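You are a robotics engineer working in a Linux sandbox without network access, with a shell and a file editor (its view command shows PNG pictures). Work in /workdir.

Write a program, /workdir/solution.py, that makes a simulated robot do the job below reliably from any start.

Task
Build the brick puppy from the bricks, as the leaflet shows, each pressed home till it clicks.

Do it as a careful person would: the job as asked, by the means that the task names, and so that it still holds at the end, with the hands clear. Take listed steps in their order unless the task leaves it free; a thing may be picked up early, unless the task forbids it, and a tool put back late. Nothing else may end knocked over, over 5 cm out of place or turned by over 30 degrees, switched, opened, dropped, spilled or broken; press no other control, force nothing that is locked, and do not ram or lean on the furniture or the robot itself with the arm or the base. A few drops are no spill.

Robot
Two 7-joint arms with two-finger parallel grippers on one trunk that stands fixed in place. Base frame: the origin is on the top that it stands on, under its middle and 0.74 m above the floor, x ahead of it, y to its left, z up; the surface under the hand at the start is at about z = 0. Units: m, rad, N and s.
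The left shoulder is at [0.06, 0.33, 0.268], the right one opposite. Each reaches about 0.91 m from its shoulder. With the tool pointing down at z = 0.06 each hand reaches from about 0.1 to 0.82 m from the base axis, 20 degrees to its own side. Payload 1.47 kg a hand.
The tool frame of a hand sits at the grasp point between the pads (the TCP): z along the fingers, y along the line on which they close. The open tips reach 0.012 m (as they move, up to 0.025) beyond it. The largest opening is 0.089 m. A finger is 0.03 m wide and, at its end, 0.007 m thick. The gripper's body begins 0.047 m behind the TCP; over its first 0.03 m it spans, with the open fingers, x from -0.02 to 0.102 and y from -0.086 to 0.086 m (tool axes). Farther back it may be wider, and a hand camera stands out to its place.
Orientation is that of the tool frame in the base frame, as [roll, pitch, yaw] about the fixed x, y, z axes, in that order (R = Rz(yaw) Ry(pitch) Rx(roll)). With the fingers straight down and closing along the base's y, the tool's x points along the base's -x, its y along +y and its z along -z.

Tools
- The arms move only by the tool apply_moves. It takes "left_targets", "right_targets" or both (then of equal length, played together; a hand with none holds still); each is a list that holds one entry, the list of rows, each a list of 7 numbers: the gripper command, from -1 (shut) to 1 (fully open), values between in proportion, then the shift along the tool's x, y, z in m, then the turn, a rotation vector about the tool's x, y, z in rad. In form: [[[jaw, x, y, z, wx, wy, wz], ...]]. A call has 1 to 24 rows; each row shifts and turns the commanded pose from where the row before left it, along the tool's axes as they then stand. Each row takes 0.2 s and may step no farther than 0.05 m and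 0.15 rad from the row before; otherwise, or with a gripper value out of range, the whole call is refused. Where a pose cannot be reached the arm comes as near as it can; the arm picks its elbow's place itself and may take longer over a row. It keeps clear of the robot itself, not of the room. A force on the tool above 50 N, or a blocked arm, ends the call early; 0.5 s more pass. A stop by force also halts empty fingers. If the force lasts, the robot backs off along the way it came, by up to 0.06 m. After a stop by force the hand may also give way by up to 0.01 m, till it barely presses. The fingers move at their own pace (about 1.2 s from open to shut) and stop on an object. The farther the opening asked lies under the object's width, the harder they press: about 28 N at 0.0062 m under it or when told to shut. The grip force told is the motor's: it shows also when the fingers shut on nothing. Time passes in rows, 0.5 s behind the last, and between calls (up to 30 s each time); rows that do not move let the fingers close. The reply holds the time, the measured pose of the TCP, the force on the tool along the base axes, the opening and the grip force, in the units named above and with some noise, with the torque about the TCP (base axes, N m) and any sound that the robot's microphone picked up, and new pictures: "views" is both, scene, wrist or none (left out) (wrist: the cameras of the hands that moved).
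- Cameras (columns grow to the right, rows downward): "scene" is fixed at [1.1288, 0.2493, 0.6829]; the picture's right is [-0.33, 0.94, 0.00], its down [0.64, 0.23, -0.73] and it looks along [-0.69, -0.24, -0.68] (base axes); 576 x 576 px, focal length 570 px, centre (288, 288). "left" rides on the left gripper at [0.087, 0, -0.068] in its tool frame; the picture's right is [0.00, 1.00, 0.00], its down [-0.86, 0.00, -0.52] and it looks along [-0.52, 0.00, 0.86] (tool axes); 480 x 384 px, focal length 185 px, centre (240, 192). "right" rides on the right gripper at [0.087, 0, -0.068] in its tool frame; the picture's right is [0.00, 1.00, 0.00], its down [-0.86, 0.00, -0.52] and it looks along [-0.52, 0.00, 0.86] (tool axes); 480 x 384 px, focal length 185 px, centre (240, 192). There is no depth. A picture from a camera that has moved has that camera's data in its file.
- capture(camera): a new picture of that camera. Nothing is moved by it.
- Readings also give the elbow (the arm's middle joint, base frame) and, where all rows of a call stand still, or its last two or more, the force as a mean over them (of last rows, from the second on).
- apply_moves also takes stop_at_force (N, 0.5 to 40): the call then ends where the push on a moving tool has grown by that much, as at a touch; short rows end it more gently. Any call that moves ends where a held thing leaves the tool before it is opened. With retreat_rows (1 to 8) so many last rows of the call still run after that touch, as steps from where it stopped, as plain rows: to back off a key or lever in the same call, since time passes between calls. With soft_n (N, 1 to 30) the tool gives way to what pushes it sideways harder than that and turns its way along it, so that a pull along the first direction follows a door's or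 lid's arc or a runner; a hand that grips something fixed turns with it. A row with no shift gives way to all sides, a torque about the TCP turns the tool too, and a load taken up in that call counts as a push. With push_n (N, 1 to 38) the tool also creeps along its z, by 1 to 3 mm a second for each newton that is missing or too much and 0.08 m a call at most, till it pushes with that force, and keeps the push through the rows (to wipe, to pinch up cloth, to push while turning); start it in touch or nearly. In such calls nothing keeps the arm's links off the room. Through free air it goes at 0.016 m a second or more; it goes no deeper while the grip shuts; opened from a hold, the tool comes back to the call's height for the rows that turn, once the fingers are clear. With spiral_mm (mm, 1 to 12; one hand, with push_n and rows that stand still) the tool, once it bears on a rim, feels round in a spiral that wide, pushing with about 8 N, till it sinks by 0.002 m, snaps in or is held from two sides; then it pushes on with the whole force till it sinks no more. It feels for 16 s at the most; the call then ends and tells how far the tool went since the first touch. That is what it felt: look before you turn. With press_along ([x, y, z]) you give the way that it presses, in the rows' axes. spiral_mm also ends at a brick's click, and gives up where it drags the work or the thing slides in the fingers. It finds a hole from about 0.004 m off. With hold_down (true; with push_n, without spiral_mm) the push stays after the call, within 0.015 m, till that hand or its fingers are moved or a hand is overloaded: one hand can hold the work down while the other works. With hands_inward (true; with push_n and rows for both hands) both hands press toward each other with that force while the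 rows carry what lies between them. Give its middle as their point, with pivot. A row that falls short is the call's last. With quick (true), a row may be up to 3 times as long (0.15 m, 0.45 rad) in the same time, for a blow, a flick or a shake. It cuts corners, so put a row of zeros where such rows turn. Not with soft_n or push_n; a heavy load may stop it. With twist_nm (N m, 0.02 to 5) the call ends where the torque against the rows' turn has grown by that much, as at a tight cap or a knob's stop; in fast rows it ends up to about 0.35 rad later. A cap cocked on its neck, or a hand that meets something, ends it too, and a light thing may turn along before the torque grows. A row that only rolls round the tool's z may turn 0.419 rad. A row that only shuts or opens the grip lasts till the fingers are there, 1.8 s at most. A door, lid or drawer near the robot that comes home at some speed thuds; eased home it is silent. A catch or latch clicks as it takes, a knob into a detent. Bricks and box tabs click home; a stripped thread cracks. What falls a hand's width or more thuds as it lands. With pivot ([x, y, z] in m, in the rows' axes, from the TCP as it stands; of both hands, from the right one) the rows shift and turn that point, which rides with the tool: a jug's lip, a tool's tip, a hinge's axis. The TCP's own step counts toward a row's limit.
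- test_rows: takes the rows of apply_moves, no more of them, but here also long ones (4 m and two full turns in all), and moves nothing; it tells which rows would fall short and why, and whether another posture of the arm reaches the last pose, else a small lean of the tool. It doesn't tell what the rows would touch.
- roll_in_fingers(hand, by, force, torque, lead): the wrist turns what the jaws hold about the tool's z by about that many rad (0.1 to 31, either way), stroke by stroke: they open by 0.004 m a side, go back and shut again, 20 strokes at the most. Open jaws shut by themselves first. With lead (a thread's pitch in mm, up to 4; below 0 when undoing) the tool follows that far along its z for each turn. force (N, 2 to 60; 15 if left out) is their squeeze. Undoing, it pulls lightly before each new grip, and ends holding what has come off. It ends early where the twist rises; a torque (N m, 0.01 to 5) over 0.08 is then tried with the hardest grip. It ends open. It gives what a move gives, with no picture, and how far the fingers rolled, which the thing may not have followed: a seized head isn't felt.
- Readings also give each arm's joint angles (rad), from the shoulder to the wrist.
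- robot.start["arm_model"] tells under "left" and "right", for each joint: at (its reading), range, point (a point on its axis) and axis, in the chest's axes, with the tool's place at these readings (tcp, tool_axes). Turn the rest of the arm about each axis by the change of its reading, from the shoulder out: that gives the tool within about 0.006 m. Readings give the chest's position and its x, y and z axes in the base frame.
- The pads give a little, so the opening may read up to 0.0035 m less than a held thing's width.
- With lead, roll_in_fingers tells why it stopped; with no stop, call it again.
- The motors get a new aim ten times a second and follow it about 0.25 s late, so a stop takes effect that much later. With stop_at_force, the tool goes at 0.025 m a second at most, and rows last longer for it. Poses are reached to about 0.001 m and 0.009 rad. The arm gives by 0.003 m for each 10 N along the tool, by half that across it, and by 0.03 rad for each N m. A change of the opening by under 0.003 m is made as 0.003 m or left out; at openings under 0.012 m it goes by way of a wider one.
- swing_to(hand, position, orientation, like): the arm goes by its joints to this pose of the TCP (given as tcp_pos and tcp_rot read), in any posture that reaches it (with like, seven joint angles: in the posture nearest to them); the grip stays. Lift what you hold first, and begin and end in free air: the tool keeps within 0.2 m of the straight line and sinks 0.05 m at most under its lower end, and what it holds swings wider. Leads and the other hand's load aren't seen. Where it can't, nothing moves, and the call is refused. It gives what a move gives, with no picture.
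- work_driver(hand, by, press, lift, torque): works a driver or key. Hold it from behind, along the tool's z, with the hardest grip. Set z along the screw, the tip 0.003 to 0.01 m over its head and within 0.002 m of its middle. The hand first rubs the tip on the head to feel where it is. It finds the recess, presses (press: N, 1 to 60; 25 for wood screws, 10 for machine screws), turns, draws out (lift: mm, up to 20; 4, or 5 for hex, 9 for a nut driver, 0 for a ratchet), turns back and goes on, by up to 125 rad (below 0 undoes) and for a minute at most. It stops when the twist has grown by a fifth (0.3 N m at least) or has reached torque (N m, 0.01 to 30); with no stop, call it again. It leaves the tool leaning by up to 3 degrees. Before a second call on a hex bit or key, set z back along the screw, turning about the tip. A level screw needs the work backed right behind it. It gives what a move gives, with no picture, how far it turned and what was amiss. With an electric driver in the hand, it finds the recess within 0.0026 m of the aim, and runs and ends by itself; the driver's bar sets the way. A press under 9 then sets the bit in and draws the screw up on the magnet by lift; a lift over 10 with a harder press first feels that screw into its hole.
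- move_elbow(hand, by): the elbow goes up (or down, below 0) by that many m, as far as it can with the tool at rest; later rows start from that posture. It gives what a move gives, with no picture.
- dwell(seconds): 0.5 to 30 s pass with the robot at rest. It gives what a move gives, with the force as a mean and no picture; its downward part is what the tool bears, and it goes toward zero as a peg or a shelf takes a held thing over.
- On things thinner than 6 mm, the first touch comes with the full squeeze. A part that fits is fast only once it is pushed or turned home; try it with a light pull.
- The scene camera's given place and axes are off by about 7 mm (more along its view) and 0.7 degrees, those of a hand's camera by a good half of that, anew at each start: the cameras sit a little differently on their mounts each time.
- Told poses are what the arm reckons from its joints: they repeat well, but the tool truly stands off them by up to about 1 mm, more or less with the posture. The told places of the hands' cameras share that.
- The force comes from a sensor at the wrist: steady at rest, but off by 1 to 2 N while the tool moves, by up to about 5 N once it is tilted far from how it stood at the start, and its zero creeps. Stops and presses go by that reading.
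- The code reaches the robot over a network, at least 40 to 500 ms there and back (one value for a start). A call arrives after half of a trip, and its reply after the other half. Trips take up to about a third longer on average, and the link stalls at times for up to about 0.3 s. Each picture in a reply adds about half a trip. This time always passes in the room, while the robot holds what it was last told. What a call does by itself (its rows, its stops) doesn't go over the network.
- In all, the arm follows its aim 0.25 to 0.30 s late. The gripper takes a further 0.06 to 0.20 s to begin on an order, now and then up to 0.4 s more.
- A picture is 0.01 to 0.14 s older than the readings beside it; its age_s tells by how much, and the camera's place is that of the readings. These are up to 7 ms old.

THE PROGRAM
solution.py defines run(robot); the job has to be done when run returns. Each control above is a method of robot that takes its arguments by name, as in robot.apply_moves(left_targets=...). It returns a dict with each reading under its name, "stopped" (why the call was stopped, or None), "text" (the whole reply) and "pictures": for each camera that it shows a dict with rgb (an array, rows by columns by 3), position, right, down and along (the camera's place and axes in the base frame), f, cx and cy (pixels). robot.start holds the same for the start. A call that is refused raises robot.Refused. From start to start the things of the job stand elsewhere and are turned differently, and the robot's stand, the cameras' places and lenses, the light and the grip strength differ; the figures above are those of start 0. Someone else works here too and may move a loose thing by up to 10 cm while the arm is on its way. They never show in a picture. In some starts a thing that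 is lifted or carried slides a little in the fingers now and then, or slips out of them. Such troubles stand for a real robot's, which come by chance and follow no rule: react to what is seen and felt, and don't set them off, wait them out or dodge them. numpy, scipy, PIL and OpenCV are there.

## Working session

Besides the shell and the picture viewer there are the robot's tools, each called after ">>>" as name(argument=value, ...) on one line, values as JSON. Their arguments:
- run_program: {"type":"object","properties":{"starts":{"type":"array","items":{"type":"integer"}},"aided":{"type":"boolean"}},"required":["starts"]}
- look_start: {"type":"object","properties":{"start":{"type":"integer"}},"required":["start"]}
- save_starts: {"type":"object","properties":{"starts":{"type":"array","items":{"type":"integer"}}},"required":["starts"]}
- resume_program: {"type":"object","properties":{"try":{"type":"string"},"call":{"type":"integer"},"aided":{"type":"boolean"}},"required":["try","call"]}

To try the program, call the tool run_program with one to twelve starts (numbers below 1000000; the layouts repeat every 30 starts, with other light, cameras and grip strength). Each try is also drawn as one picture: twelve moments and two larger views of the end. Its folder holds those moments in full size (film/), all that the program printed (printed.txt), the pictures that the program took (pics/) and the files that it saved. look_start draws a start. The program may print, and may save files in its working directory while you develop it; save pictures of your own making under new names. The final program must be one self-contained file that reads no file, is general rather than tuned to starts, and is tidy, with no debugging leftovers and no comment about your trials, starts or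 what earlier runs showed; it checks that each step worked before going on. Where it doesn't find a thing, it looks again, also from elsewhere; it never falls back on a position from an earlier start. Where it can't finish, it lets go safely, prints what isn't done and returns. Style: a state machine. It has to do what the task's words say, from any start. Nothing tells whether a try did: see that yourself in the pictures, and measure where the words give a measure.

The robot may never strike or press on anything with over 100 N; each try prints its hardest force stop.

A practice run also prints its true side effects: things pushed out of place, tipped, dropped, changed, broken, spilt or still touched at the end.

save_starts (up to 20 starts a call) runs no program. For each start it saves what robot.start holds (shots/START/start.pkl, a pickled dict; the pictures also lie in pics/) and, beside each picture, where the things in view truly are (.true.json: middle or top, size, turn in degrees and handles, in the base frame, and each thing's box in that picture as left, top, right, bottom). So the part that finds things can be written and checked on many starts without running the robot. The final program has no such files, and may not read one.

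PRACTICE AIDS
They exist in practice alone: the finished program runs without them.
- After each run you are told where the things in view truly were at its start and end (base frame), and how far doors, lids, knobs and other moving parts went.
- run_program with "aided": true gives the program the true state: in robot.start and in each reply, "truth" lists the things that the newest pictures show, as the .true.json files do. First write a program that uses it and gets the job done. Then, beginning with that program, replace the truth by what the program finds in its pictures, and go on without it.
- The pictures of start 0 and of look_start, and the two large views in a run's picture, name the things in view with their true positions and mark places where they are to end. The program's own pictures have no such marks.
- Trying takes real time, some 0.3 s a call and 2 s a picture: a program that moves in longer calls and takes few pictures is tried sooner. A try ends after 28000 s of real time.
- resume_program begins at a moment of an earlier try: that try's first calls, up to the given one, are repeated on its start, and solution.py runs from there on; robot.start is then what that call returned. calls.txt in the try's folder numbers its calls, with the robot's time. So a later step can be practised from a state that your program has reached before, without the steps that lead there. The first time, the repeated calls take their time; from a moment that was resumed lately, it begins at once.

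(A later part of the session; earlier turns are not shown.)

```bash
cd /workdir; cat src/g_job.py
```

```text
# ----------------------------------------------------------------------------------------------
# The job
# ----------------------------------------------------------------------------------------------

SURVEY_HEIGHT = 0.36
ALIGN_HEIGHT = 0.009        # of a part over its home, before it is lowered onto the studs
NEIGHBOUR_GAP = 0.003       # kept from a part beside its place on the way down
HELD_FORCE = 18             # for pressing a part in the fingers
TOP_FORCES = (28, 36)       # for pressing it with the finger tips
SHUT_TIPS = 0.004           # the opening for that
OPEN_JAWS = 2 * PITCH + JAW_MARGIN
FINE = np.array([0.0004, 0.0004, 0.0015])
SEAT_TRIALS = 0.001 * np.array([(0, 0, 0), (0, 0, 0), (1, 0, 0), (-1, 0, 0), (0, 1, 0), (0, -1, 0)])
SETBACKS_ALLOWED = 16       # for each part
ROUNDS_ALLOWED = 90


class State(Enum):
    SURVEY = auto()         # look all round from high up
    CHOOSE = auto()         # choose a piece, an arm and a grip for the next step
    SEARCH = auto()         # look elsewhere for what is missing
    INSPECT = auto()        # look from all sides where a piece may lie anyhow
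    CALIBRATE = auto()      # find how the hand's camera sits on its mount
    DRAG_PLATE = auto()     # draw the base plate to where the arms can build on it
    APPROACH = auto()       # go over the piece and look at it closely
    GRASP = auto()
    SET_DOWN = auto()       # put the piece on the table for a better grip
    CARRY = auto()
    ALIGN = auto()          # bring the part just over its studs
    PRESS = auto()          # press it home in the fingers
    PRESS_TOP = auto()      # let go, and press it home with the finger tips
    RETAKE = auto()         # take it off the studs again
    CHECK = auto()          # let go and look at the result
    FIRM = auto()           # press over the legs, where a joint has popped
    RECOVER = auto()        # free the hand after something went wrong
    FINISH = auto()
    DONE = auto()


class Job:
    """The state machine. Each state is a method of the same name that returns the next state."""

    def __init__(self, robot):
        self.robot = robot
        self.arms = [Arm(robot, hand) for hand in ('left', 'right')]
        self.world = World(self.arms)
        self.planner = Planner(self.arms, self.world)
        self.arm, self.last_seen = self.arms[0], np.zeros(3)
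        self.plan = self.goal = self.trouble = None
        self.lifted, self.sights = False, {}
        self.setbacks = self.seatings = self.rounds = self.unheard = 0

    def run(self):
        state = State.SURVEY
        while state is not State.DONE:
            state = self.enter(state)

    def enter(self, state):
        try:
            return getattr(self, state.name.lower())()
        except (self.robot.Refused, ArithmeticError, ValueError, cv2.error) as error:
            if state is State.FINISH:
                return self.report()
            return self.setback(f'{state.name} failed ({error})', State.RECOVER if self.world.room.walls else state)

    @property
    def step(self):
        return LEAFLET_STEPS[len(self.world.built)]

    @property
    def load(self):
        return self.plan.piece.part, self.plan.grip

    @property
    def holding(self):
        return self.arm.jaw == -1 and self.arm.opening > 0.006

    def clicks_due(self):
        """How many of the built parts' clicks are missing. A joint that pops takes back its click."""
        return len(self.world.built) - sum(arm.clicks for arm in self.arms)

    def clicked(self):
        """Whether this step has added a click."""
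        return self.clicks_due() < self.unheard

    def all_clicked(self):
        return self.clicks_due() < 0

    def advance(self):
        """Counts the step as built."""
        self.world.built.append(self.step)
        self.setbacks = self.rounds = 0
        self.planner.shunned.clear()
        return State.FIRM

    def setback(self, trouble, then=State.RECOVER):
        self.trouble = trouble
        self.setbacks += 1
        return then if self.setbacks <= SETBACKS_ALLOWED else State.FINISH

    def let_go(self):
        self.arm.set_jaws(self.plan.width + JAW_MARGIN)
        self.lifted = False

    def look_at(self, point, height):
        """A view of the point from whichever hand gets there best, or None."""
        reach = self.planner.viewpoint(point, height)
        if not reach:
            return None
        self.planner.shun(reach, 1)
        return self.world.look(reach.arm) if self.planner.travel(reach.arm, reach.joints) else None

    def look_round(self, point, height, arms):
        """Views of the point from up to four sides."""
        views = []
        for heading in yaw_of(self.arm.tool) + 0.4 * self.setbacks + QUARTER * np.arange(4):
            reach = self.planner.viewpoint(point, height, arms, [heading])
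            if reach and self.planner.travel(reach.arm, reach.joints):
                views.append(self.world.look(reach.arm))
        return views

    def measure(self):
        """Looks at the held part and the plate. Gives the tool pose that has the part at home, or None."""
        view, part = self.world.look(self.arm), self.step.part
        held = self.world.held(view, *self.load) if self.holding else None
        plate = None if held is None else self.world.find_plate(view, [(part, held)])
        if plate is None:
            return None
        home = min(part.alike(plate @ self.step.place), key=lambda frame: norm(turn_between(held, frame)))
        return home @ inverse(held) @ self.arm.tool

    def survey(self):
        for arm in self.arms:
            arm.raise_elbow()
            arm.set_jaws(WIDEST)
            arm.rise(SURVEY_HEIGHT + 0.02 * self.setbacks - arm.tool[2, 3])
        views = []
        for arm in self.arms:
            views.append(self.world.look(arm))
            turn = -np.sign(arm.joints[6]) * QUARTER
            for _ in range(3):
                joints = np.r_[arm.joints[:6], np.clip(wrap(arm.joints[6] + turn), -3, 3)]
                if self.planner.travel(arm, joints):
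                    views.append(self.world.look(arm))
        if not self.world.survey(views):
            return self.setback('the table or the leaflet was not found',
                                State.SURVEY if self.setbacks < 2 else State.FINISH)
        return State.CHOOSE

    def choose(self):
        if len(self.world.built) == len(LEAFLET_STEPS):
            return State.FINISH
        self.rounds += 1
        if self.rounds > ROUNDS_ALLOWED:
            return self.setback(f'there was no good grip on the {self.step.part.name}', State.FINISH)
        if self.world.plate_lost:
            return State.SEARCH
        stray = self.world.stray
        if stray and stray.part.matches(stray.pose, self.world.plate @ self.step.place):
            self.world.forget(stray)
            return self.advance()
        if not self.planner.buildable():
            return State.DRAG_PLATE
        plan = self.planner.fetch(self.step)
        if not plan:
            return State.SEARCH
        self.plan, self.arm = plan, plan.pick.arm
        self.last_seen = plan.piece.pose[:3, 3]
        return State.APPROACH if self.arm.hand in self.world.trims else State.CALIBRATE

    def search(self):
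        wanted = BASE if self.world.plate_lost else self.step.part
        sights = self.sights.setdefault(wanted, self.world.likely_places(wanted, self.last_seen))
        while sights:
            self.last_seen, height = sights.pop(0)
            if height is None:
                return State.INSPECT
            view = self.look_at(self.last_seen, height)
            if view:
                self.world.scan(view)
                return State.CHOOSE
        return self.setback(f'the {wanted.name} was not found in reach', State.FINISH)

    def inspect(self):
        world = self.world
        arms = [arm for arm in self.arms if arm.hand in world.trims]
        over_plate = arms and apart(world.plate, pose(self.last_seen)) < 0.14
        views = arms and self.look_round(self.last_seen, max(0.1, over_plate * world.structure_height() + 0.065), arms)
        if len(views) > 1:
            world.inspect(views, self.step.part, self.last_seen)
        return State.CHOOSE

    def calibrate(self):
        self.arm.set_jaws(WIDEST)
        views = self.look_round(self.world.plate[:3, 3], self.world.structure_height() + 0.09, [self.arm])
        if not self.world.calibrate(self.arm.hand, views):
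            return self.setback('the base plate was not seen clearly', State.CHOOSE)
        return State.CHOOSE

    def drag_plate(self):
        touch, shift = self.planner.plate_drag()
        if touch is None:
            return self.setback('the base plate is out of reach', State.FINISH)
        arm = self.arm = touch.arm
        if arm.hand not in self.world.trims:
            return State.CALIBRATE
        arm.set_jaws(SHUT_TIPS)
        if not (self.planner.travel(arm, touch.joints) and arm.slide(touch.goal, 0.005, touch=5)
                and arm.feel_down(0.014)):
            self.planner.shun(touch)
            return self.setback('the base plate could not be drawn into reach')
        arm.shift(-0.002 * Z)
        arm.shift(shift, 0.006)
        self.world.plate = shifted(self.world.plate, shift)
        return State.RECOVER

    def approach(self):
        arm, pick, piece = self.arm, self.plan.pick, self.plan.piece
        arm.set_jaws(self.plan.width + JAW_MARGIN)
        if not self.planner.travel(arm, pick.joints):
            self.planner.shun(pick)
            return self.setback(f'there was no way to the {self.step.part.name}')
        if piece is self.world.stray:
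            return State.GRASP
        visited, piece.visited = piece.visited, True
        self.world.scan(self.world.look(arm))
        if piece in self.world.pieces and piece.part is self.step.part:
            if visited and piece.part.matches(piece.pose, pick.goal @ self.plan.grip):
                return State.GRASP
            if not piece.fresh:
                return State.INSPECT
        plan = None if self.world.plate_lost else self.planner.fetch(self.step)
        if (not plan or plan.pick.arm is not arm or not plan.piece.fresh
                or abs(plan.pick.joints - arm.joints).max() > 0.35 or apart(plan.pick.goal, arm.tool) > 0.02):
            return State.CHOOSE
        self.plan = plan
        return State.GRASP

    def grasp(self):
        arm, plan, part = self.arm, self.plan, self.plan.piece.part
        goal = plan.pick.goal
        self.sights.clear()
        self.planner.shun(plan.pick, 1)
        arm.set_jaws(plan.width + JAW_MARGIN)
        up = Z - goal[2, 1] * goal[:3, 1]
        if not (arm.slide(shifted(goal, (LOOSE_HEIGHT + 0.01) * up), 0.005, touch=6) and
                arm.slide(shifted(goal, 0.003 * up), 0.005, touch=6)):
            return self.setback(f'something was in the way at the {part.name}')
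        if part.height < BRICK_HEIGHT and plan.piece is not self.world.stray:
            if not arm.feel_down(0.014):
                return self.setback('the table was not felt')
            lift = tip_height(part) + tip_depth(plan.width, plan.lean) - tip_depth(arm.opening, plan.lean)
            goal = shifted(goal, (arm.tool[2, 3] + lift - goal[2, 3]) * Z)
        arm.settle(goal, (0.0012, 0.0012, 0.0006))
        arm.set_jaws(0)
        if not self.holding or not (plan.stopover or abs(arm.opening - plan.width) < 0.004):
            return self.setback(f'the {part.name} was not gripped squarely')
        if not plan.stopover:
            grip = self.world.gripped(self.world.look(arm), plan.piece, plan.pick.goal @ plan.grip)
            if grip is None:
                return self.setback(f'the {part.name} was not between the fingers')
            plan.grip = grip
        self.world.forget(plan.piece)
        self.planner.shunned.pop()
        self.lifted = True
        arm.rise(CARRY_HEIGHT + 0.005)
        return State.SET_DOWN if plan.stopover else State.CARRY

    def set_down(self):
        arm, stopover, part = self.arm, self.plan.stopover, self.plan.piece.part
        if self.holding and self.planner.travel(arm, stopover.joints, self.load):
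            arm.slide(shifted(stopover.goal, 0.012 * Z), 0.005, touch=4)
            touched = arm.stopped or arm.feel_down(arm.tool[2, 3] - 0.018)
            if touched and self.holding and arm.tool[2, 3] < stopover.goal[2, 3] + 0.016:
                self.let_go()
                return State.RECOVER
        self.planner.shun(stopover)
        return self.setback(f'the {part.name} could not be set down')

    def carry(self):
        arm, name = self.arm, self.step.part.name
        for _ in range(4):
            put = self.holding and self.planner.put(arm, self.step, self.plan.grip)
            if not (put and self.planner.travel(arm, put.joints, self.load)):
                if put and not arm.stopped:
                    self.planner.shun(put)
                return self.setback(f'the {name} did not get to its place')
            self.goal = self.measure()
            if self.goal is None:
                return self.setback(f'the {name} slid in the fingers, or its place was not seen')
            if apart(self.goal, arm.tool) < 0.012 and norm(turn_between(arm.tool, self.goal)) < 0.2:
                self.seatings = 0
                return State.ALIGN
        return self.setback('the base plate kept moving')

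    def align(self):
        arm, name = self.arm, self.step.part.name
        aside = NEIGHBOUR_GAP * self.world.away_from_neighbour(self.step)
        if arm.tool[2, 3] > self.goal[2, 3] + 0.02:
            if not (arm.slide(shifted(self.goal, aside + (LOOSE_HEIGHT + 0.006) * Z)) and
                    arm.slide(shifted(self.goal, aside + ALIGN_HEIGHT * Z), 0.005, touch=5)):
                return self.setback(f'something was in the way of the {name}')
        for _ in range(4):
            arm.settle(shifted(self.goal, ALIGN_HEIGHT * Z), FINE)
            self.goal = self.measure()
            if self.goal is None:
                return self.setback(f'the {name} slid in the fingers, or its place was not seen')
            if apart(self.goal, arm.tool) > 0.012:
                arm.rise(CARRY_HEIGHT)
                return self.setback('the base plate was moved', State.CARRY)
            if apart(self.goal, arm.tool) < 0.0006 and norm(turn_between(arm.tool, self.goal)) < 0.025:
                break
        return State.PRESS

    def press(self):
        arm, name, home = self.arm, self.step.part.name, self.goal[2, 3]
        arm.settle(shifted(self.goal, ALIGN_HEIGHT * Z + arm.tool[:3, :3] @ SEAT_TRIALS[self.seatings]), FINE)
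        unloaded = arm.force[2]
        if not (arm.feel_down(ALIGN_HEIGHT + 0.002) and self.holding and arm.tool[2, 3] < home + 0.0062):
            return self.setback(f'the {name} did not meet the studs where it should')
        touched = arm.tool[2, 3]
        lowest = arm.press(HELD_FORCE, self.all_clicked)
        if self.clicked() and lowest < home + 0.0015:
            return State.CHECK
        if self.clicked() or lowest < touched - 0.0013 or lowest < home + 0.002:
            return State.PRESS_TOP
        arm.rise(home + ALIGN_HEIGHT - arm.tool[2, 3])
        if arm.force[2] < unloaded - 0.9:
            arm.feel_down(ALIGN_HEIGHT)
            return State.PRESS_TOP
        self.seatings += 1
        self.goal = self.measure()
        if self.seatings == len(SEAT_TRIALS) or self.goal is None:
            return self.setback(f'the {name} did not go onto its studs')
        return State.ALIGN

    def press_top(self):
        arm, part = self.arm, self.step.part
        self.let_go()
        top = self.goal @ self.plan.grip @ pose(part.full_height * Z)
        home = pose(top[:3, 3] + tip_reach(0) * Z, self.goal[:3, :3])
        for force in TOP_FORCES:
            arm.slide(shifted(home, (ALIGN_HEIGHT + 0.003) * Z))
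            arm.set_jaws(SHUT_TIPS)
            arm.settle(shifted(home, ALIGN_HEIGHT * Z), 0.0012)
            proud = np.inf
            if arm.feel_down(ALIGN_HEIGHT + 0.002):
                proud = arm.press(force, self.all_clicked) - home[2, 3]
                arm.wait()
            if proud < 0.002 and self.clicked():
                break
        arm.rise(ALIGN_HEIGHT)
        if proud < (0.002 if self.clicked() else 0.001):
            return State.CHECK
        return self.setback(f'the {part.name} did not click home', State.RETAKE)

    def retake(self):
        arm = self.arm
        arm.set_jaws(OPEN_JAWS)
        if arm.slide(shifted(self.goal, STUD_HEIGHT * Z), 0.005, touch=5):
            unloaded = arm.force[2]
            arm.set_jaws(0)
            self.lifted = self.holding
            arm.rise(ALIGN_HEIGHT)
            if self.lifted and arm.force[2] < unloaded - 0.9:
                arm.feel_down(ALIGN_HEIGHT + 0.002)
                return State.PRESS_TOP
        return State.RECOVER

    def check(self):
        arm, step, world = self.arm, self.step, self.world
        self.let_go()
        arm.rise(CARRY_HEIGHT + 0.01)
        view = world.look(arm)
        for further in (0.06, 0.1, 0.08, None):
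            if view and world.confirm(view, step):
                return self.advance()
            view = further and self.look_at((world.plate @ step.place)[:3, 3], world.structure_height() + further)
        return self.setback(f'the {step.part.name} was not seen in its place')

    def firm(self):
        for column in LEG_COLUMNS:
            touch = self.clicks_due() > 0 and self.planner.top_touch(column)
            if touch:
                arm = self.arm = touch.arm
                arm.set_jaws(SHUT_TIPS)
                if (self.planner.travel(arm, touch.joints) and arm.slide(touch.goal, 0.005, touch=5)
                        and arm.feel_down(0.016)):
                    arm.press(TOP_FORCES[-1], lambda: self.clicks_due() <= 0)
                arm.rise(CARRY_HEIGHT)
        self.unheard = self.clicks_due()
        return State.CHOOSE

    def recover(self):
        arm, clear = self.arm, self.world.structure_height() + LOOK_HEIGHT
        self.last_seen = arm.tool[:3, 3]
        if arm.jaw == -1 and not self.lifted:
            self.let_go()
        arm.rise(max(0.0, clear + 0.02 - arm.tool[2, 3]))
        if self.lifted and self.holding:
            self.plan.stopover = self.planner.stopover(self.plan, self.plan.lean, self.step)
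            return State.SET_DOWN if self.plan.stopover else State.FINISH
        if self.lifted:
            self.let_go()
        return State.INSPECT

    def finish(self):
        if self.holding:
            self.arm.slide(shifted(self.arm.tool, (0.02 - self.arm.tool[2, 3]) * Z), touch=3)
            self.let_go()
        for arm in self.arms:
            if arm.tool[2, 3] < 0.25:
                arm.rise(0.06)
        return self.report()

    def report(self):
        left = LEAFLET_STEPS[len(self.world.built):]
        if left:
            print(f'Not done, as {self.trouble}. Still to put on: '
                  + ', '.join(f'{step.part.name} (step {step.number})' for step in left) + '.')
        elif self.clicks_due() > 0:
            print(f'The puppy is built, but {self.clicks_due()} of its parts were not heard to click.')
        else:
            print('The puppy is built.')
        return State.DONE


def run(robot):
    Job(robot).run()
```

```bash
cd /workdir; cat src/a_model.py src/b_motion.py
```

```text
"""Builds the brick puppy of the leaflet on its base plate.

The job is a state machine (class Job, at the end). It rests on a model of the parts, a motion
planner for the two arms, and camera code that fits the part models to the pictures.
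Poses are 4 x 4 matrices in the base frame; units are m, rad and N.
"""
from copy import copy
from dataclasses import dataclass, field, replace
from enum import Enum, auto
from functools import cache
from itertools import combinations, product

import cv2
import numpy as np
from scipy.ndimage import gaussian_filter
from scipy.sparse.csgraph import dijkstra
from scipy.spatial import ConvexHull
from scipy.spatial.distance import cdist
from scipy.spatial.transform import Rotation

# ----------------------------------------------------------------------------------------------
# Geometry
# ----------------------------------------------------------------------------------------------

X, Y, Z = np.eye(3)
QUARTER = np.pi / 2


def rot(axis, angle):
    """Rotation matrices about the x (0), y (1) or z (2) axis, for one angle or an array."""
    angle = np.asarray(angle, float)
    i, j = (axis + 1) % 3, (axis + 2) % 3
    m = np.zeros(angle.shape + (3, 3))
    m[..., axis, axis] = 1
    m[..., i, i] = m[..., j, j] = np.cos(angle)
    m[..., j, i] = np.sin(angle)
    m[..., i, j] = -np.sin(angle)
    return m


def pose(position=(0, 0, 0), rotation=np.eye(3)):
    m = np.eye(4)
    m[:3, :3], m[:3, 3] = rotation, position
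    return m


def flat(x, y, yaw, z=0.0):
    return pose((x, y, z), rot(2, yaw))


def twist(six):
    """The pose made of a shift and a rotation vector."""
    return pose(six[:3], Rotation.from_rotvec(six[3:]).as_matrix())


def shifted(frame, by):
    return pose(by) @ frame


def inverse(frame):
    return pose(-frame[:3, :3].T @ frame[:3, 3], frame[:3, :3].T)


def apply(frame, points):
    return np.asarray(points) @ frame[:3, :3].T + frame[:3, 3]


def yaw_of(frame):
    return np.arctan2(frame[1, 0], frame[0, 0])


def wrap(angle, period=2 * np.pi):
    return (angle + period / 2) % period - period / 2


def turn_between(a, b):
    """The rotation vector from pose a to pose b, in the axes of a."""
    return Rotation.from_matrix(a[:3, :3].T @ b[:3, :3]).as_rotvec()


def apart(a, b):
    """The distance between two poses, seen from above."""
    return np.linalg.norm(a[:2, 3] - b[:2, 3])


def tilt_of(frame):
    return np.arccos(np.clip(frame[2, 2], -1, 1))


def norm(vectors):
    return np.linalg.norm(vectors, axis=-1)


# ----------------------------------------------------------------------------------------------
# The parts and the leaflet's steps
# ----------------------------------------------------------------------------------------------

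PITCH = 0.016
PLAY = 0.0003
BRICK_HEIGHT = 0.0192
PLATE_HEIGHT = 0.0064
STUD_HEIGHT = 0.0042
STUD_RADIUS = 0.0047
RIM_RADIUS = 0.0038
TUBE_RADIUS = 0.0055
WALL = 0.003
UNDERSIDE = 2               # its number among a part's faces
SLOPE_LIP = 0.0064


class Part:
    """A kind of part. Its origin is the middle of its underside; a slope falls toward +x."""

    def __init__(self, name, colour, columns, rows, height, top='studs'):
        self.name, self.colour, self.height, self.top = name, colour, height, top
        a, b = (columns * PITCH - PLAY) / 2, (rows * PITCH - PLAY) / 2
        self.half = np.array([a, b])
        if top == 'slope':
            profile = [(-a, 0), (a, 0), (a, SLOPE_LIP), (0, height), (-a, height)]
        else:
            profile = [(-a, 0), (a, 0), (a, height), (-a, height)]
        n = len(profile)
        self.corners = np.array([(x, y, z) for y in (-b, b) for x, z in profile])
        self.faces = [list(range(n)), list(range(2 * n - 1, n - 1, -1))]
        self.faces += [[i, i + n, (i + 1) % n + n, (i + 1) % n] for i in range(n)]
        normals = np.array([np.cross(*np.diff(self.corners[f[:3]], axis=0)) for f in self.faces])
        self.normals = normals / norm(normals)[:, None]
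        self.offsets = np.sum(self.normals * self.corners[[f[0] for f in self.faces]], axis=1)
        studded = {'studs': columns, 'slope': 1, 'smooth': 0}[top]
        self.studs = np.array([((i - (columns - 1) / 2) * PITCH, (j - (rows - 1) / 2) * PITCH,
                                height) for i in range(studded) for j in range(rows)]).reshape(-1, 3)
        self.tubes = np.outer(np.arange(1, columns) - columns / 2, PITCH * X)
        self.full_height = height + (STUD_HEIGHT if studded else 0)
        stud_tops = self.studs[:, None] + STUD_HEIGHT * Z + rot(2, np.arange(8) * np.pi / 4) @ X * STUD_RADIUS
        points = np.vstack([self.corners, stud_tops.reshape(-1, 3)])
        self.hull = points[ConvexHull(points).vertices]
        self.middle = np.array([0, 0, height / 2])
        self.shape = columns, rows, height, top
        self.period = 2 * np.pi if top == 'slope' else QUARTER if columns == rows else np.pi

    def alike(self, frame):
        """The poses in which the part looks just as it does in this one."""
        return [frame @ flat(0, 0, a) for a in np.arange(0, 2 * np.pi - 0.1, self.period)]

    def matches(self, a, b):
        """Whether the part lies much the same in two poses."""
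        return norm(a[:3, 3] - b[:3, 3]) < 0.0025 and any(norm(turn_between(a, twin)) < 0.08 for twin in self.alike(b))

    def box(self, frame):
        """An upright box round the part: its pose and half sizes."""
        points = apply(frame, self.hull)
        level = frame[:3, np.argmin(abs(frame[2, :3]))]
        axes = flat(0, 0, np.arctan2(level[1], level[0]))
        local = points @ axes[:3, :3]
        return axes @ pose((local.max(0) + local.min(0)) / 2), np.ptp(local, axis=0) / 2


BASE = Part('base plate', 'green', 12, 6, PLATE_HEIGHT)
WHITE = Part('white 2x2 brick', 'white', 2, 2, BRICK_HEIGHT)
ORANGE = Part('orange 2x2 brick', 'orange', 2, 2, BRICK_HEIGHT)
BROWN2 = Part('brown 2x2 brick', 'brown', 2, 2, BRICK_HEIGHT)
BROWN3 = Part('brown 2x3 brick', 'brown', 3, 2, BRICK_HEIGHT)
BROWN4 = Part('brown 2x4 brick', 'brown', 4, 2, BRICK_HEIGHT)
BLACK4 = Part('black 2x4 brick', 'black', 4, 2, BRICK_HEIGHT)
TAIL = Part('white slope', 'white', 2, 2, BRICK_HEIGHT, 'slope')
SNOUT = Part('beige slope', 'beige', 2, 2, BRICK_HEIGHT, 'slope')
COLLAR = Part('red 2x2 plate', 'red', 2, 2, PLATE_HEIGHT)
TILE = Part('brown tile', 'brown', 2, 2, PLATE_HEIGHT, 'smooth')
PARTS = (WHITE, ORANGE, BROWN2, BROWN3, BROWN4, BLACK4, TAIL, SNOUT, COLLAR, TILE)


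@dataclass(eq=False)
class Step:
    """One part of a leaflet step. All parts sit on the plate's long middle line."""
    number: int
    part: Part
    column: float           # its middle, in studs from the plate's tail end
    level: int              # its underside, in plate heights over the table
    yaw: float = 0.0
    grip_shift: float = 0.0  # along the part, to keep the fingers off a wider neighbour

    @property
    def place(self):
        return flat((self.column - 6) * PITCH, 0, self.yaw, self.level * PLATE_HEIGHT)

    @property
    def length(self):
        """How far the part reaches along the plate to either side of its middle, in studs."""
        return self.part.half[int(self.yaw != 0)] / PITCH

    def covers(self, column, margin):
        """Whether the part comes within so many studs of the column."""
        return abs(column - self.column) < self.length + margin


LEAFLET_STEPS = (
    Step(2, WHITE, 3, 1), Step(2, WHITE, 7, 1), Step(2, ORANGE, 10, 1),
    Step(3, BROWN3, 3.5, 4), Step(3, BROWN3, 6.5, 4),
    Step(4, WHITE, 5, 7),
    Step(5, BROWN2, 3, 7), Step(5, BROWN2, 7, 7),
    Step(6, TAIL, 3, 10), Step(6, COLLAR, 7, 10),
    Step(7, BROWN4, 7, 11),
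    Step(8, BLACK4, 6, 14, yaw=QUARTER), Step(8, SNOUT, 8, 14, grip_shift=0.003),
    Step(9, TILE, 6, 17),
)

LEG_COLUMNS = (7, 3)

# The leaflet leans back on a stand. Its origin is the middle of its lower edge; +y is behind it.
LEAFLET_HALF_WIDTH = 0.21
LEAFLET_TOP = np.array([0.135, 0.265])
LEAFLET_DEPTH = 0.193


# ----------------------------------------------------------------------------------------------
# The arms: kinematics, shape and moves
# ----------------------------------------------------------------------------------------------

SHOULDER = np.array([0.06, -0.33, 0.268])
UPPER_ARM = np.array([0.0525, 0, 0.293])
FOREARM = np.array([-0.0775, 0, 0.3425])
WRIST = np.array([-0.076, 0, 0.247])
FLANGE_TO_TOOL = np.diag([-1.0, -1.0, 1.0])
POINTING_DOWN = np.diag([-1.0, 1.0, -1.0])
WIDEST = 0.0888
FINGER_HALF_WIDTH = 0.015
JOINT_WEIGHTS = np.array([1, 1.5, 0.7, 1.2, 0.4, 0.4, 0.15])
TUCKED = np.array([(0, -0.8, 0, 1.8, 0, 2.14, 0), (0, -1.0, 0, 2.2, 0, 1.94, 0)])
WRIST_SWIVELS = np.array([0, .06, -.06, .15, -.15, .3, -.3, .5, -.5, .8, -.8, 1.2, -1.2])

# Balls (x, y, z, radius) that cover links 1 to 6 of the right arm, each in its link's frame.
LINK_BALLS = [np.array(balls) for balls in (
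    [(0, -.052, 0, .052)],
    [(0, -.045, .07, .052), (0, -.015, .13, .052), (0, 0, .19, .048)],
    [(.02, 0, .245, .055), (.0525, .045, .293, .052), (.0525, -.045, .293, .052)],
    [(-.05, 0, .07, .065), (-.0775, 0, .14, .048), (-.0775, 0, .21, .048)],
    [(0, .035, -.06, .045), (0, -.035, -.06, .045), (0, .04, 0, .045), (0, -.04, 0, .045)],
    [(-.076, 0, -.005, .05), (-.076, 0, .055, .043)])]
INNER_BALLS = sum(map(len, LINK_BALLS[:2]))
ARM_BALLS = sum(map(len, LINK_BALLS[:4]))
HAND_BALLS = np.array([
    (0, .024, -.073, .03), (0, -.024, -.073, .03), (0, .015, -.11, .037), (0, -.015, -.11, .037),
    (0, 0, -.15, .044), (-.04, 0, -.103, .028), (.092, 0, -.083, .021), (.06, 0, -.105, .013)])


def tip_reach(opening):
    """How far the finger tips stand beyond the TCP."""
    return np.interp(opening, [0, .016, .032, .045, .06, .075, WIDEST],
                     [.0246, .0252, .0247, .0234, .0211, .0172, .0121])


def tool_balls(opening):
    """Balls that cover the gripper, in the tool frame."""
    tip, inner = tip_reach(opening), opening / 2
    finger = [(x, inner + y, tip - back, r) for x in (-.01, 0, .01)
              for y, back, r in ((.0035, .005, .005), (.006, .018, .007), (.007, .034, .008))]
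    finger += [(0, inner + .014, tip - .053, .018), (0, .75 * inner + .04, 1.5 * tip - .088, .013)]
    finger = np.array(finger)
    return np.vstack([HAND_BALLS, finger, finger * [1, -1, 1, 1]])


def tool_rotation(heading, lean=0.0):
    """Fingers down, the camera facing the heading; a positive lean lifts the camera's side."""
    return rot(2, heading) @ POINTING_DOWN @ rot(1, lean)


def turned(rotations, vectors):
    return np.einsum('...ij,...j->...i', rotations, vectors)


class Chain:
    """The kinematics of one arm. The left arm is the mirror image of the right."""

    def __init__(self, hand, limits):
        self.mirror = np.array([1.0, -1.0 if hand == 'left' else 1.0, 1.0])
        self.shoulder = SHOULDER * self.mirror
        self.limits = np.array(limits)

    def _links(self, q):
        axes, links = np.eye(3), []
        origin = np.broadcast_to(SHOULDER, q.shape[:-1] + (3,))
        for joint in range(6):
            if joint in (3, 4):
                origin = origin + axes @ (UPPER_ARM if joint == 3 else FOREARM)
            axes = axes @ rot(1 if joint % 2 else 2, q[..., joint])
            links.append((axes, origin))
        return links, (axes @ rot(2, q[..., 6]) @ FLANGE_TO_TOOL, origin + axes @ WRIST)

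    def tool(self, q):
        axes, origin = self._links(np.asarray(q))[1]
        return pose(origin * self.mirror, axes * np.outer(self.mirror, self.mirror))

    def balls(self, q, carried):
        """Middles (postures, balls, 3) and radii of the arm's balls and those on its tool."""
        links, tool = self._links(q)
        groups = LINK_BALLS + [carried * [*self.mirror, 1]]
        middles = [origin[:, None] + balls[:, :3] @ axes.transpose(0, 2, 1)
                   for (axes, origin), balls in zip(links + [tool], groups)]
        return np.concatenate(middles, axis=1) * self.mirror, np.vstack(groups)[:, 3]

    def postures(self, frames):
        """Joint angles (poses, choices, 7) that reach the poses, and how awkward each is."""
        frames = np.asarray(frames)
        flange = frames[:, :3, :3] * np.outer(self.mirror, self.mirror) @ FLANGE_TO_TOOL
        reach = frames[:, :3, 3] * self.mirror - SHOULDER
        to_flange = reach - WRIST[2] * flange[:, :, 2]
        level, in_plane = (np.arctan2(np.sum(across * flange[:, :, 0], 1), np.sum(across * flange[:, :, 1], 1))
                           for across in (np.cross(Z, to_flange), np.cross(to_flange, flange[:, :, 2])))
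        q7 = np.column_stack([level[:, None] + WRIST_SWIVELS, in_plane[:, None] + WRIST_SWIVELS[:3]])
        wrist_side, shoulder_side = np.repeat([[1, 1, -1, -1], [1, -1, 1, -1]], q7.shape[1], axis=1)
        q7 = np.tile(q7, 4)
        axes6 = flange[:, None] @ rot(2, -q7)
        to_wrist = reach[:, None] - axes6 @ WRIST
        upper, fore = norm(UPPER_ARM), norm(FOREARM)
        bend = (norm(to_wrist) ** 2 - upper ** 2 - fore ** 2) / (2 * upper * fore)
        straight = np.arctan2(UPPER_ARM[0], UPPER_ARM[2]) - np.arctan2(FOREARM[0], FOREARM[2])
        q4 = straight + np.arccos(bend.clip(-1, 1))
        in4 = rot(1, -q4) @ UPPER_ARM + FOREARM
        in6 = turned(axes6.swapaxes(-1, -2), to_wrist)
        fold = in4[..., 2] / np.hypot(in6[..., 0], in6[..., 2])
        q6 = wrist_side * np.arccos(fold.clip(-1, 1)) - np.arctan2(in6[..., 0], in6[..., 2])
        in5 = turned(rot(1, q6), in6)
        q5 = np.arctan2(0, in4[..., 0]) - np.arctan2(in5[..., 1], in5[..., 0])
        axes3 = axes6 @ rot(1, -q6) @ rot(2, -q5) @ rot(1, -q4)
        q1 = np.arctan2(shoulder_side * axes3[..., 1, 2], shoulder_side * axes3[..., 0, 2])
        q2 = shoulder_side * np.arccos(axes3[..., 2, 2].clip(-1, 1))
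        q3 = np.arctan2(shoulder_side * axes3[..., 2, 1], -shoulder_side * axes3[..., 2, 0])
        q = np.stack([q1, q2, q3, q4, wrap(q5), wrap(q6), wrap(q7)], axis=-1)
        room = np.minimum(q - self.limits[:, 0], self.limits[:, 1] - q)
        cost = (0.6 * abs(q3) + 0.3 * abs(q[..., 4]) + 3 * (0.25 - room).clip(0).sum(-1)
                + 2 * (straight + 0.6 - q4).clip(0) + 25 * (-1.2 - q2).clip(0))
        usable = (bend < 0.994) & (abs(fold) < 1 + 1e-9) & (room.min(-1) > 0.04) & (abs(q3) < 1.5)
        return q, np.where(usable, cost, np.inf)


class Arm:
    """One arm: its latest readings and its moves."""

    def __init__(self, robot, hand):
        self.robot, self.hand = robot, hand
        self.chain = Chain(hand, robot.start['arm_model'][hand]['range'])
        self.jaw, self.clicks = 1.0, 0
        self._read(robot.start)

    def _read(self, reply):
        def reading(name):
            return np.array(reply[f'{self.hand}_{name}'], float)
        self.tool = pose(reading('tcp_pos'), Rotation.from_euler('xyz', reading('tcp_rot')).as_matrix())
        self.joints, self.force = reading('joint angles'), reading('ft_force')
        self.opening = float(reading('grip_width'))
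        self.stopped = reply['stopped']
        self.clicks += sum(line.count('click') - line.count('pop')
                           for line in reply['text'].splitlines() if 'heard' in line)

    def _play(self, steps, views='none', **options):
        rows = [[self.jaw, *map(float, step)] for step in steps]
        reply = self.robot.apply_moves(**{f'{self.hand}_targets': [rows]}, views=views, **options)
        self._read(reply)
        return reply

    def _at(self, goal):
        return not self.stopped and norm(self.tool[:3, 3] - goal[:3, 3]) < 0.008

    def picture(self):
        """Comes to rest and takes a picture with the hand's camera."""
        pictures = self._play(np.zeros((1, 6)), 'wrist').get('pictures') or {}
        return pictures.get(self.hand) or self.robot.capture(camera=self.hand)['pictures'][self.hand]

    def slide(self, goal, stride=0.02, touch=None):
        """Goes straight to the pose; with touch, stops at that force. Tells if it got there."""
        shift, turn = goal[:3, 3] - self.tool[:3, 3], turn_between(self.tool, goal)
        if norm(turn) < 0.009:
            turn = np.zeros(3)
        count = int(np.clip(np.ceil(max(norm(shift) / stride, norm(turn) / 0.1)), 1, 24))
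        turns = Rotation.from_rotvec(np.outer(np.arange(count) / count, turn)).as_matrix()
        self._play([np.r_[axes.T @ shift, turn] / count for axes in self.tool[:3, :3] @ turns],
                   **({'stop_at_force': touch} if touch else {}))
        return self._at(goal)

    def shift(self, by, stride=0.02):
        return self.slide(shifted(self.tool, by), stride)

    def rise(self, by):
        """Goes up; where the fingers part from something, the move stops and is taken up again."""
        goal = shifted(self.tool, by * Z)
        return self.slide(goal) or self.slide(goal)

    def wait(self):
        self._play(np.zeros((5, 6)))

    def settle(self, goal, within):
        """Goes to the pose and trims till the readings agree with it."""
        for attempt in range(8):
            shift, turn = goal[:3, 3] - self.tool[:3, 3], turn_between(self.tool, goal)
            if np.all(abs(shift) < within) and norm(turn) < 0.014:
                break
            gain = 0.7 if attempt else 1.0
            self.slide(shifted(self.tool @ twist(np.r_[0, 0, 0, gain * turn]), gain * shift), 0.01)

    def feel_down(self, depth):
        """Sinks slowly by up to this depth. Tells if it touched something."""
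        self.slide(shifted(self.tool, -depth * Z), 0.001, touch=3)
        return bool(self.stopped)

    def swing(self, joints, leg=1.1):
        """Goes to the posture by the joints, in legs that the robot accepts. Tells if it got there."""
        legs = int(norm((joints - self.joints) * JOINT_WEIGHTS) / leg) + 1
        for posture in np.linspace(self.joints, joints, legs + 1)[1:]:
            goal = self.chain.tool(posture)
            try:
                self._read(self.robot.swing_to(
                    hand=self.hand, position=goal[:3, 3].tolist(), like=posture.tolist(),
                    orientation=Rotation.from_matrix(goal[:3, :3]).as_euler('xyz').tolist()))
            except self.robot.Refused:
                if leg < 0.3 or not self.swing(posture, 0.2):
                    return False
            if not self._at(goal):
                return False
        return True

    def raise_elbow(self):
        try:
            self._read(self.robot.move_elbow(hand=self.hand, by=0.05))
        except self.robot.Refused:
            pass

    def set_jaws(self, opening):
        jaw = float(np.clip(2 * opening / WIDEST - 1, -1, 1))
        if abs(jaw - self.jaw) > 0.02:
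            self.jaw = jaw
            self._play(np.zeros((2, 6)))

    def press(self, force, done):
        """Presses down till done() or this force, and eases off. Gives the least height reached.

        The arm gives outward under a load, so the aim is drawn in, lest the plate be dragged.
        """
        start, rest, aim = self.tool[:3, 3], self.force, np.zeros(3)
        outward = (start - self.chain.shoulder) * [1, 1, 0]
        lowest = start[2]
        for _ in range(14):
            load = self.force - rest
            if done() or load[2] > force:
                break
            down = np.clip(0.0005 * (force - load[2]), 0.001, 0.003)
            step = -down * (Z + 0.3 * outward / norm(outward)) + 0.0003 * load * [1, 1, 0]
            self.shift(step, 0.0012)
            aim += step
            lowest = min(lowest, self.tool[2, 3])
        self.shift(self.tool[:3, 3] - start - aim, 0.002)
        return lowest

    def balls(self, postures=None):
        """Balls (x, y, z, radius) that cover the arm as it stands, or in these postures."""
        postures = self.joints[None] if postures is None else postures
        middles, radii = self.chain.balls(postures, tool_balls(self.opening))
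        return np.column_stack([middles.reshape(-1, 3), np.tile(radii, len(postures))])


# ----------------------------------------------------------------------------------------------
# Planning round the things in the room
# ----------------------------------------------------------------------------------------------

# The robot's fixed parts: boxes (pose, half sizes) and rods (end, end, radius).
POLE_BRACKET = (pose((-0.018, 0, 0.075)), np.array([0.083, 0.028, 0.015]))
POLE_RODS = [((0, 0, -0.02), (0, 0, 0.02), 0.05), ((0, 0, 0.08), (-0.2, 0, 0.85), 0.025)]
COLUMN_RADIUS = 0.05
FLANGE_RADIUS = 0.064
TRAVEL_GAP = 0.02
RANDOM = np.random.default_rng(0)
# The robot refuses to come nearer than this to its columns, its other arm and that arm's shoulder.
COLUMN_GAP, ARM_GAP, SHOULDER_GAP = 0.018, 0.09, 0.14


def box_gap(points, frame, half):
    beyond = abs((points - frame[:3, 3]) @ frame[:3, :3]) - half
    return norm(beyond.clip(0)) + beyond.max(-1).clip(max=0)


def rod_gap(points, start, end, radius):
    along = np.subtract(end, start)
    share = ((points - start) @ along / (along @ along)).clip(0, 1)
    return norm(points - start - share[..., None] * along) - radius


def ball_gap(points, balls):
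    return (cdist(points.reshape(-1, 3), balls[:, :3]) - balls[:, 3]).min(-1).reshape(points.shape[:-1])


def leaflet_gap(points, frame):
    x, y, z = np.moveaxis(apply(inverse(frame), points), -1, 0)
    back, up = LEAFLET_TOP / norm(LEAFLET_TOP)
    across = np.max([z * back - y * up, z - LEAFLET_TOP[1], y - LEAFLET_DEPTH], axis=0)
    beyond = np.stack([abs(x) - LEAFLET_HALF_WIDTH, across], axis=-1)
    return norm(beyond.clip(0)) + beyond.max(-1).clip(max=0)


def column_rods(shoulder):
    foot = shoulder * [1, 1, 0]
    return [(foot, shoulder, COLUMN_RADIUS), (foot - 0.01 * Z, foot, FLANGE_RADIUS),
            (foot + (-0.04, 0, 0.04), foot + (-0.085, 0, 0.04), 0.025)]


def part_balls(part, grip):
    """Balls that cover a held part, in the tool frame."""
    xs = np.linspace(-1, 1, round(part.half[0] / 0.008)) * (part.half[0] - 0.008)
    middles = [(x, y, part.height / 2) for x in xs for y in (-0.008, 0.008)]
    return np.column_stack([apply(grip, middles), np.full(len(middles), 0.012)])


@dataclass(eq=False)
class Reach:
    """A tool pose for an arm, with the pose that it is approached from and the posture there."""
    arm: Arm
    goal: np.ndarray
    hover: np.ndarray
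    joints: np.ndarray
    cost: float


class Space:
    """The room as one arm meets it.

    tool: the balls on its tool; boxes: things that its hand keeps off; floor: the height that its
    fingers and their load keep over; others: balls that stand for the other arm.
    """

    def __init__(self, arm, room, tool, boxes=(), floor=-np.inf, others=None):
        self.arm, self.chain, self.room, self.tool = arm, arm.chain, room, tool
        self.boxes, self.floor, self.others = [*boxes, *room.clutter, POLE_BRACKET], floor, others
        self.far_shoulder = arm.chain.shoulder * [1, -1, 1]

    def gaps(self, q):
        """The least gap to anything, for each posture."""
        middles, radii = self.chain.balls(q, self.tool)
        gap = middles[..., 2] - np.where(radii > 0.0125, max(self.floor, 0), self.floor)
        for normal, offset in self.room.walls:
            gap = np.minimum(gap, offset - middles[..., :2] @ normal)
        if self.room.leaflet is not None:
            gap = np.minimum(gap, leaflet_gap(middles, self.room.leaflet) - 0.006)
        for rod in POLE_RODS:
            gap = np.minimum(gap, rod_gap(middles, *rod))
        gap = np.minimum(gap, norm(middles - self.far_shoulder) - SHOULDER_GAP)
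        if self.others is not None:
            gap = np.minimum(gap, ball_gap(middles, self.others) - ARM_GAP)
        outer = middles[:, ARM_BALLS:]
        near = [rod_gap(outer, *rod) - COLUMN_GAP
                for rod in column_rods(self.chain.shoulder) + column_rods(self.far_shoulder)]
        near += [box_gap(outer, *box) for box in self.boxes]
        near += [norm(outer - middles[:, i, None]) - radii[i] + 0.01 for i in range(INNER_BALLS)]
        gap[:, ARM_BALLS:] = np.minimum(gap[:, ARM_BALLS:], np.min(near, axis=0))
        return (gap - radii).min(-1)

    def reaches(self, goals, height, least=0.003):
        """For each goal the best way to reach it from so high over it, or None."""
        hovers = [shifted(goal, height * Z) for goal in goals]
        (at_goal, goal_cost), (at_hover, hover_cost) = map(self.chain.postures, (goals, hovers))
        change = abs(at_goal[:, :, None] - at_hover[:, None]).max(-1)
        pairing = np.where(change < 0.7, hover_cost[:, None] + 2 * change, np.inf)
        at_hover = np.take_along_axis(at_hover, pairing.argmin(-1)[..., None], axis=1)
        cost = (goal_cost + pairing.min(-1)) / 2
        found = [None] * len(goals)
        ranked = np.argsort(cost, axis=1)
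        for choices in (ranked[:, :1], ranked[:, 1:7]):
            pairs = [(i, j) for i, row in enumerate(choices) for j in row if np.isfinite(cost[i, j])
                     and (found[i] is None or found[i].cost > cost[i, j] + 0.3)]
            if not pairs:
                continue
            low, high = at_goal[tuple(zip(*pairs))], at_hover[tuple(zip(*pairs))]
            gaps = self.gaps(np.vstack([low, (2 * low + high) / 3, (low + 2 * high) / 3, high]))
            for (i, j), gap in zip(pairs, gaps.reshape(4, -1).T):
                total = cost[i, j] + 80 * max(0.0, least + 0.012 - gap.min())
                if gap.min() > least and gap[3] > 0.008 and (found[i] is None or total < found[i].cost):
                    found[i] = Reach(self.arm, goals[i], hovers[i], at_hover[i, j], total)
        return found

    def _waypoints(self, start, goal, count):
        """Postures to pass through: the ends lifted or tucked, and some times count random ones."""
        points = [posture + np.r_[a[0], np.zeros(5), b[6]]
                  for posture in TUCKED for a in (start, goal) for b in (start, goal)]
        for end in (start, goal):
            tool = self.chain.tool(end)
            inward = (self.chain.shoulder - tool[:3, 3]) * [1, 1, 0]
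            shifts = np.vstack([np.outer((0.04, 0.09, 0.16, 0.26), Z),
                                RANDOM.uniform((-0.08, -0.08, 0), (0.08, 0.08, 0.3), (count, 3))
                                + RANDOM.uniform(-0.1, 0.4, (count, 1)) * inward])
            q, cost = self.chain.postures([shifted(tool, shift) for shift in shifts])
            cost = 0.3 * cost + abs(q - end).sum(-1)
            points += [choices[c.argmin()] for choices, c in zip(q, cost) if np.isfinite(c.min())]
        mixed = np.array(points)[RANDOM.integers(len(points), size=count)]
        for joint in (0, 6):
            share = RANDOM.uniform(-0.4, 1.4, count).clip(0, 1)
            mixed[:, joint] = start[joint] + share * (goal[joint] - start[joint])
        noise = RANDOM.normal(size=(count, 7)) * [0.3, 0.25, 0.2, 0.3, 0, 0.1, 0.4]
        noise[:, 5] -= noise[:, 1] + noise[:, 3]
        limits = self.chain.limits
        return np.vstack(points + [mixed, (mixed + noise).clip(limits[:, 0] + 0.1, limits[:, 1] - 0.1)])

    def route(self, start, goal):
        """Postures that lead from start to goal in straight moves of the joints, or None."""
        ends = self.gaps(np.array([start, goal]))

        def margin(q):
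            away = norm((q[:, None] - [start, goal]) * JOINT_WEIGHTS)
            eased = ends - 0.003 + 0.02 * (away - 0.1).clip(0)
            return np.minimum(eased.min(-1), max(min(TRAVEL_GAP, ends.max()), 0.008))

        def passable(a, b):
            q = np.linspace(a, b, int(norm((b - a) * JOINT_WEIGHTS) / 0.025) + 3)
            return all(np.all(self.gaps(part) >= margin(part)) for part in (q[2::5], q))

        if passable(start, goal):
            return [goal]
        nodes, known = np.array([start, goal]), {(0, 1): False}
        for count in (0, 4, 8, 12):
            more = self._waypoints(start, goal, count)
            more = more[(self.gaps(more) > margin(more)) & (cdist(more, nodes).min(1) > 0.01)]
            nodes = np.vstack([nodes, more])
            lengths = cdist(nodes * JOINT_WEIGHTS, nodes * JOINT_WEIGHTS) + 0.15
            for i, j in known:
                if not known[i, j]:
                    lengths[i, j] = lengths[j, i] = np.inf
            while True:
                before = dijkstra(lengths, indices=0, return_predecessors=True)[1]
                path = [1]
                while path[0] > 0:
                    path.insert(0, before[path[0]])
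                if path[0] < 0:
                    break
                legs = list(zip(path, path[1:]))
                for i, j in [legs[0], legs[-1]] + legs[1:-1]:
                    if (i, j) not in known:
                        known[i, j] = passable(nodes[i], nodes[j])
                    if not known[i, j]:
                        lengths[i, j] = lengths[j, i] = np.inf
                        break
                else:
                    return list(nodes[path[1:]])
        return None
```

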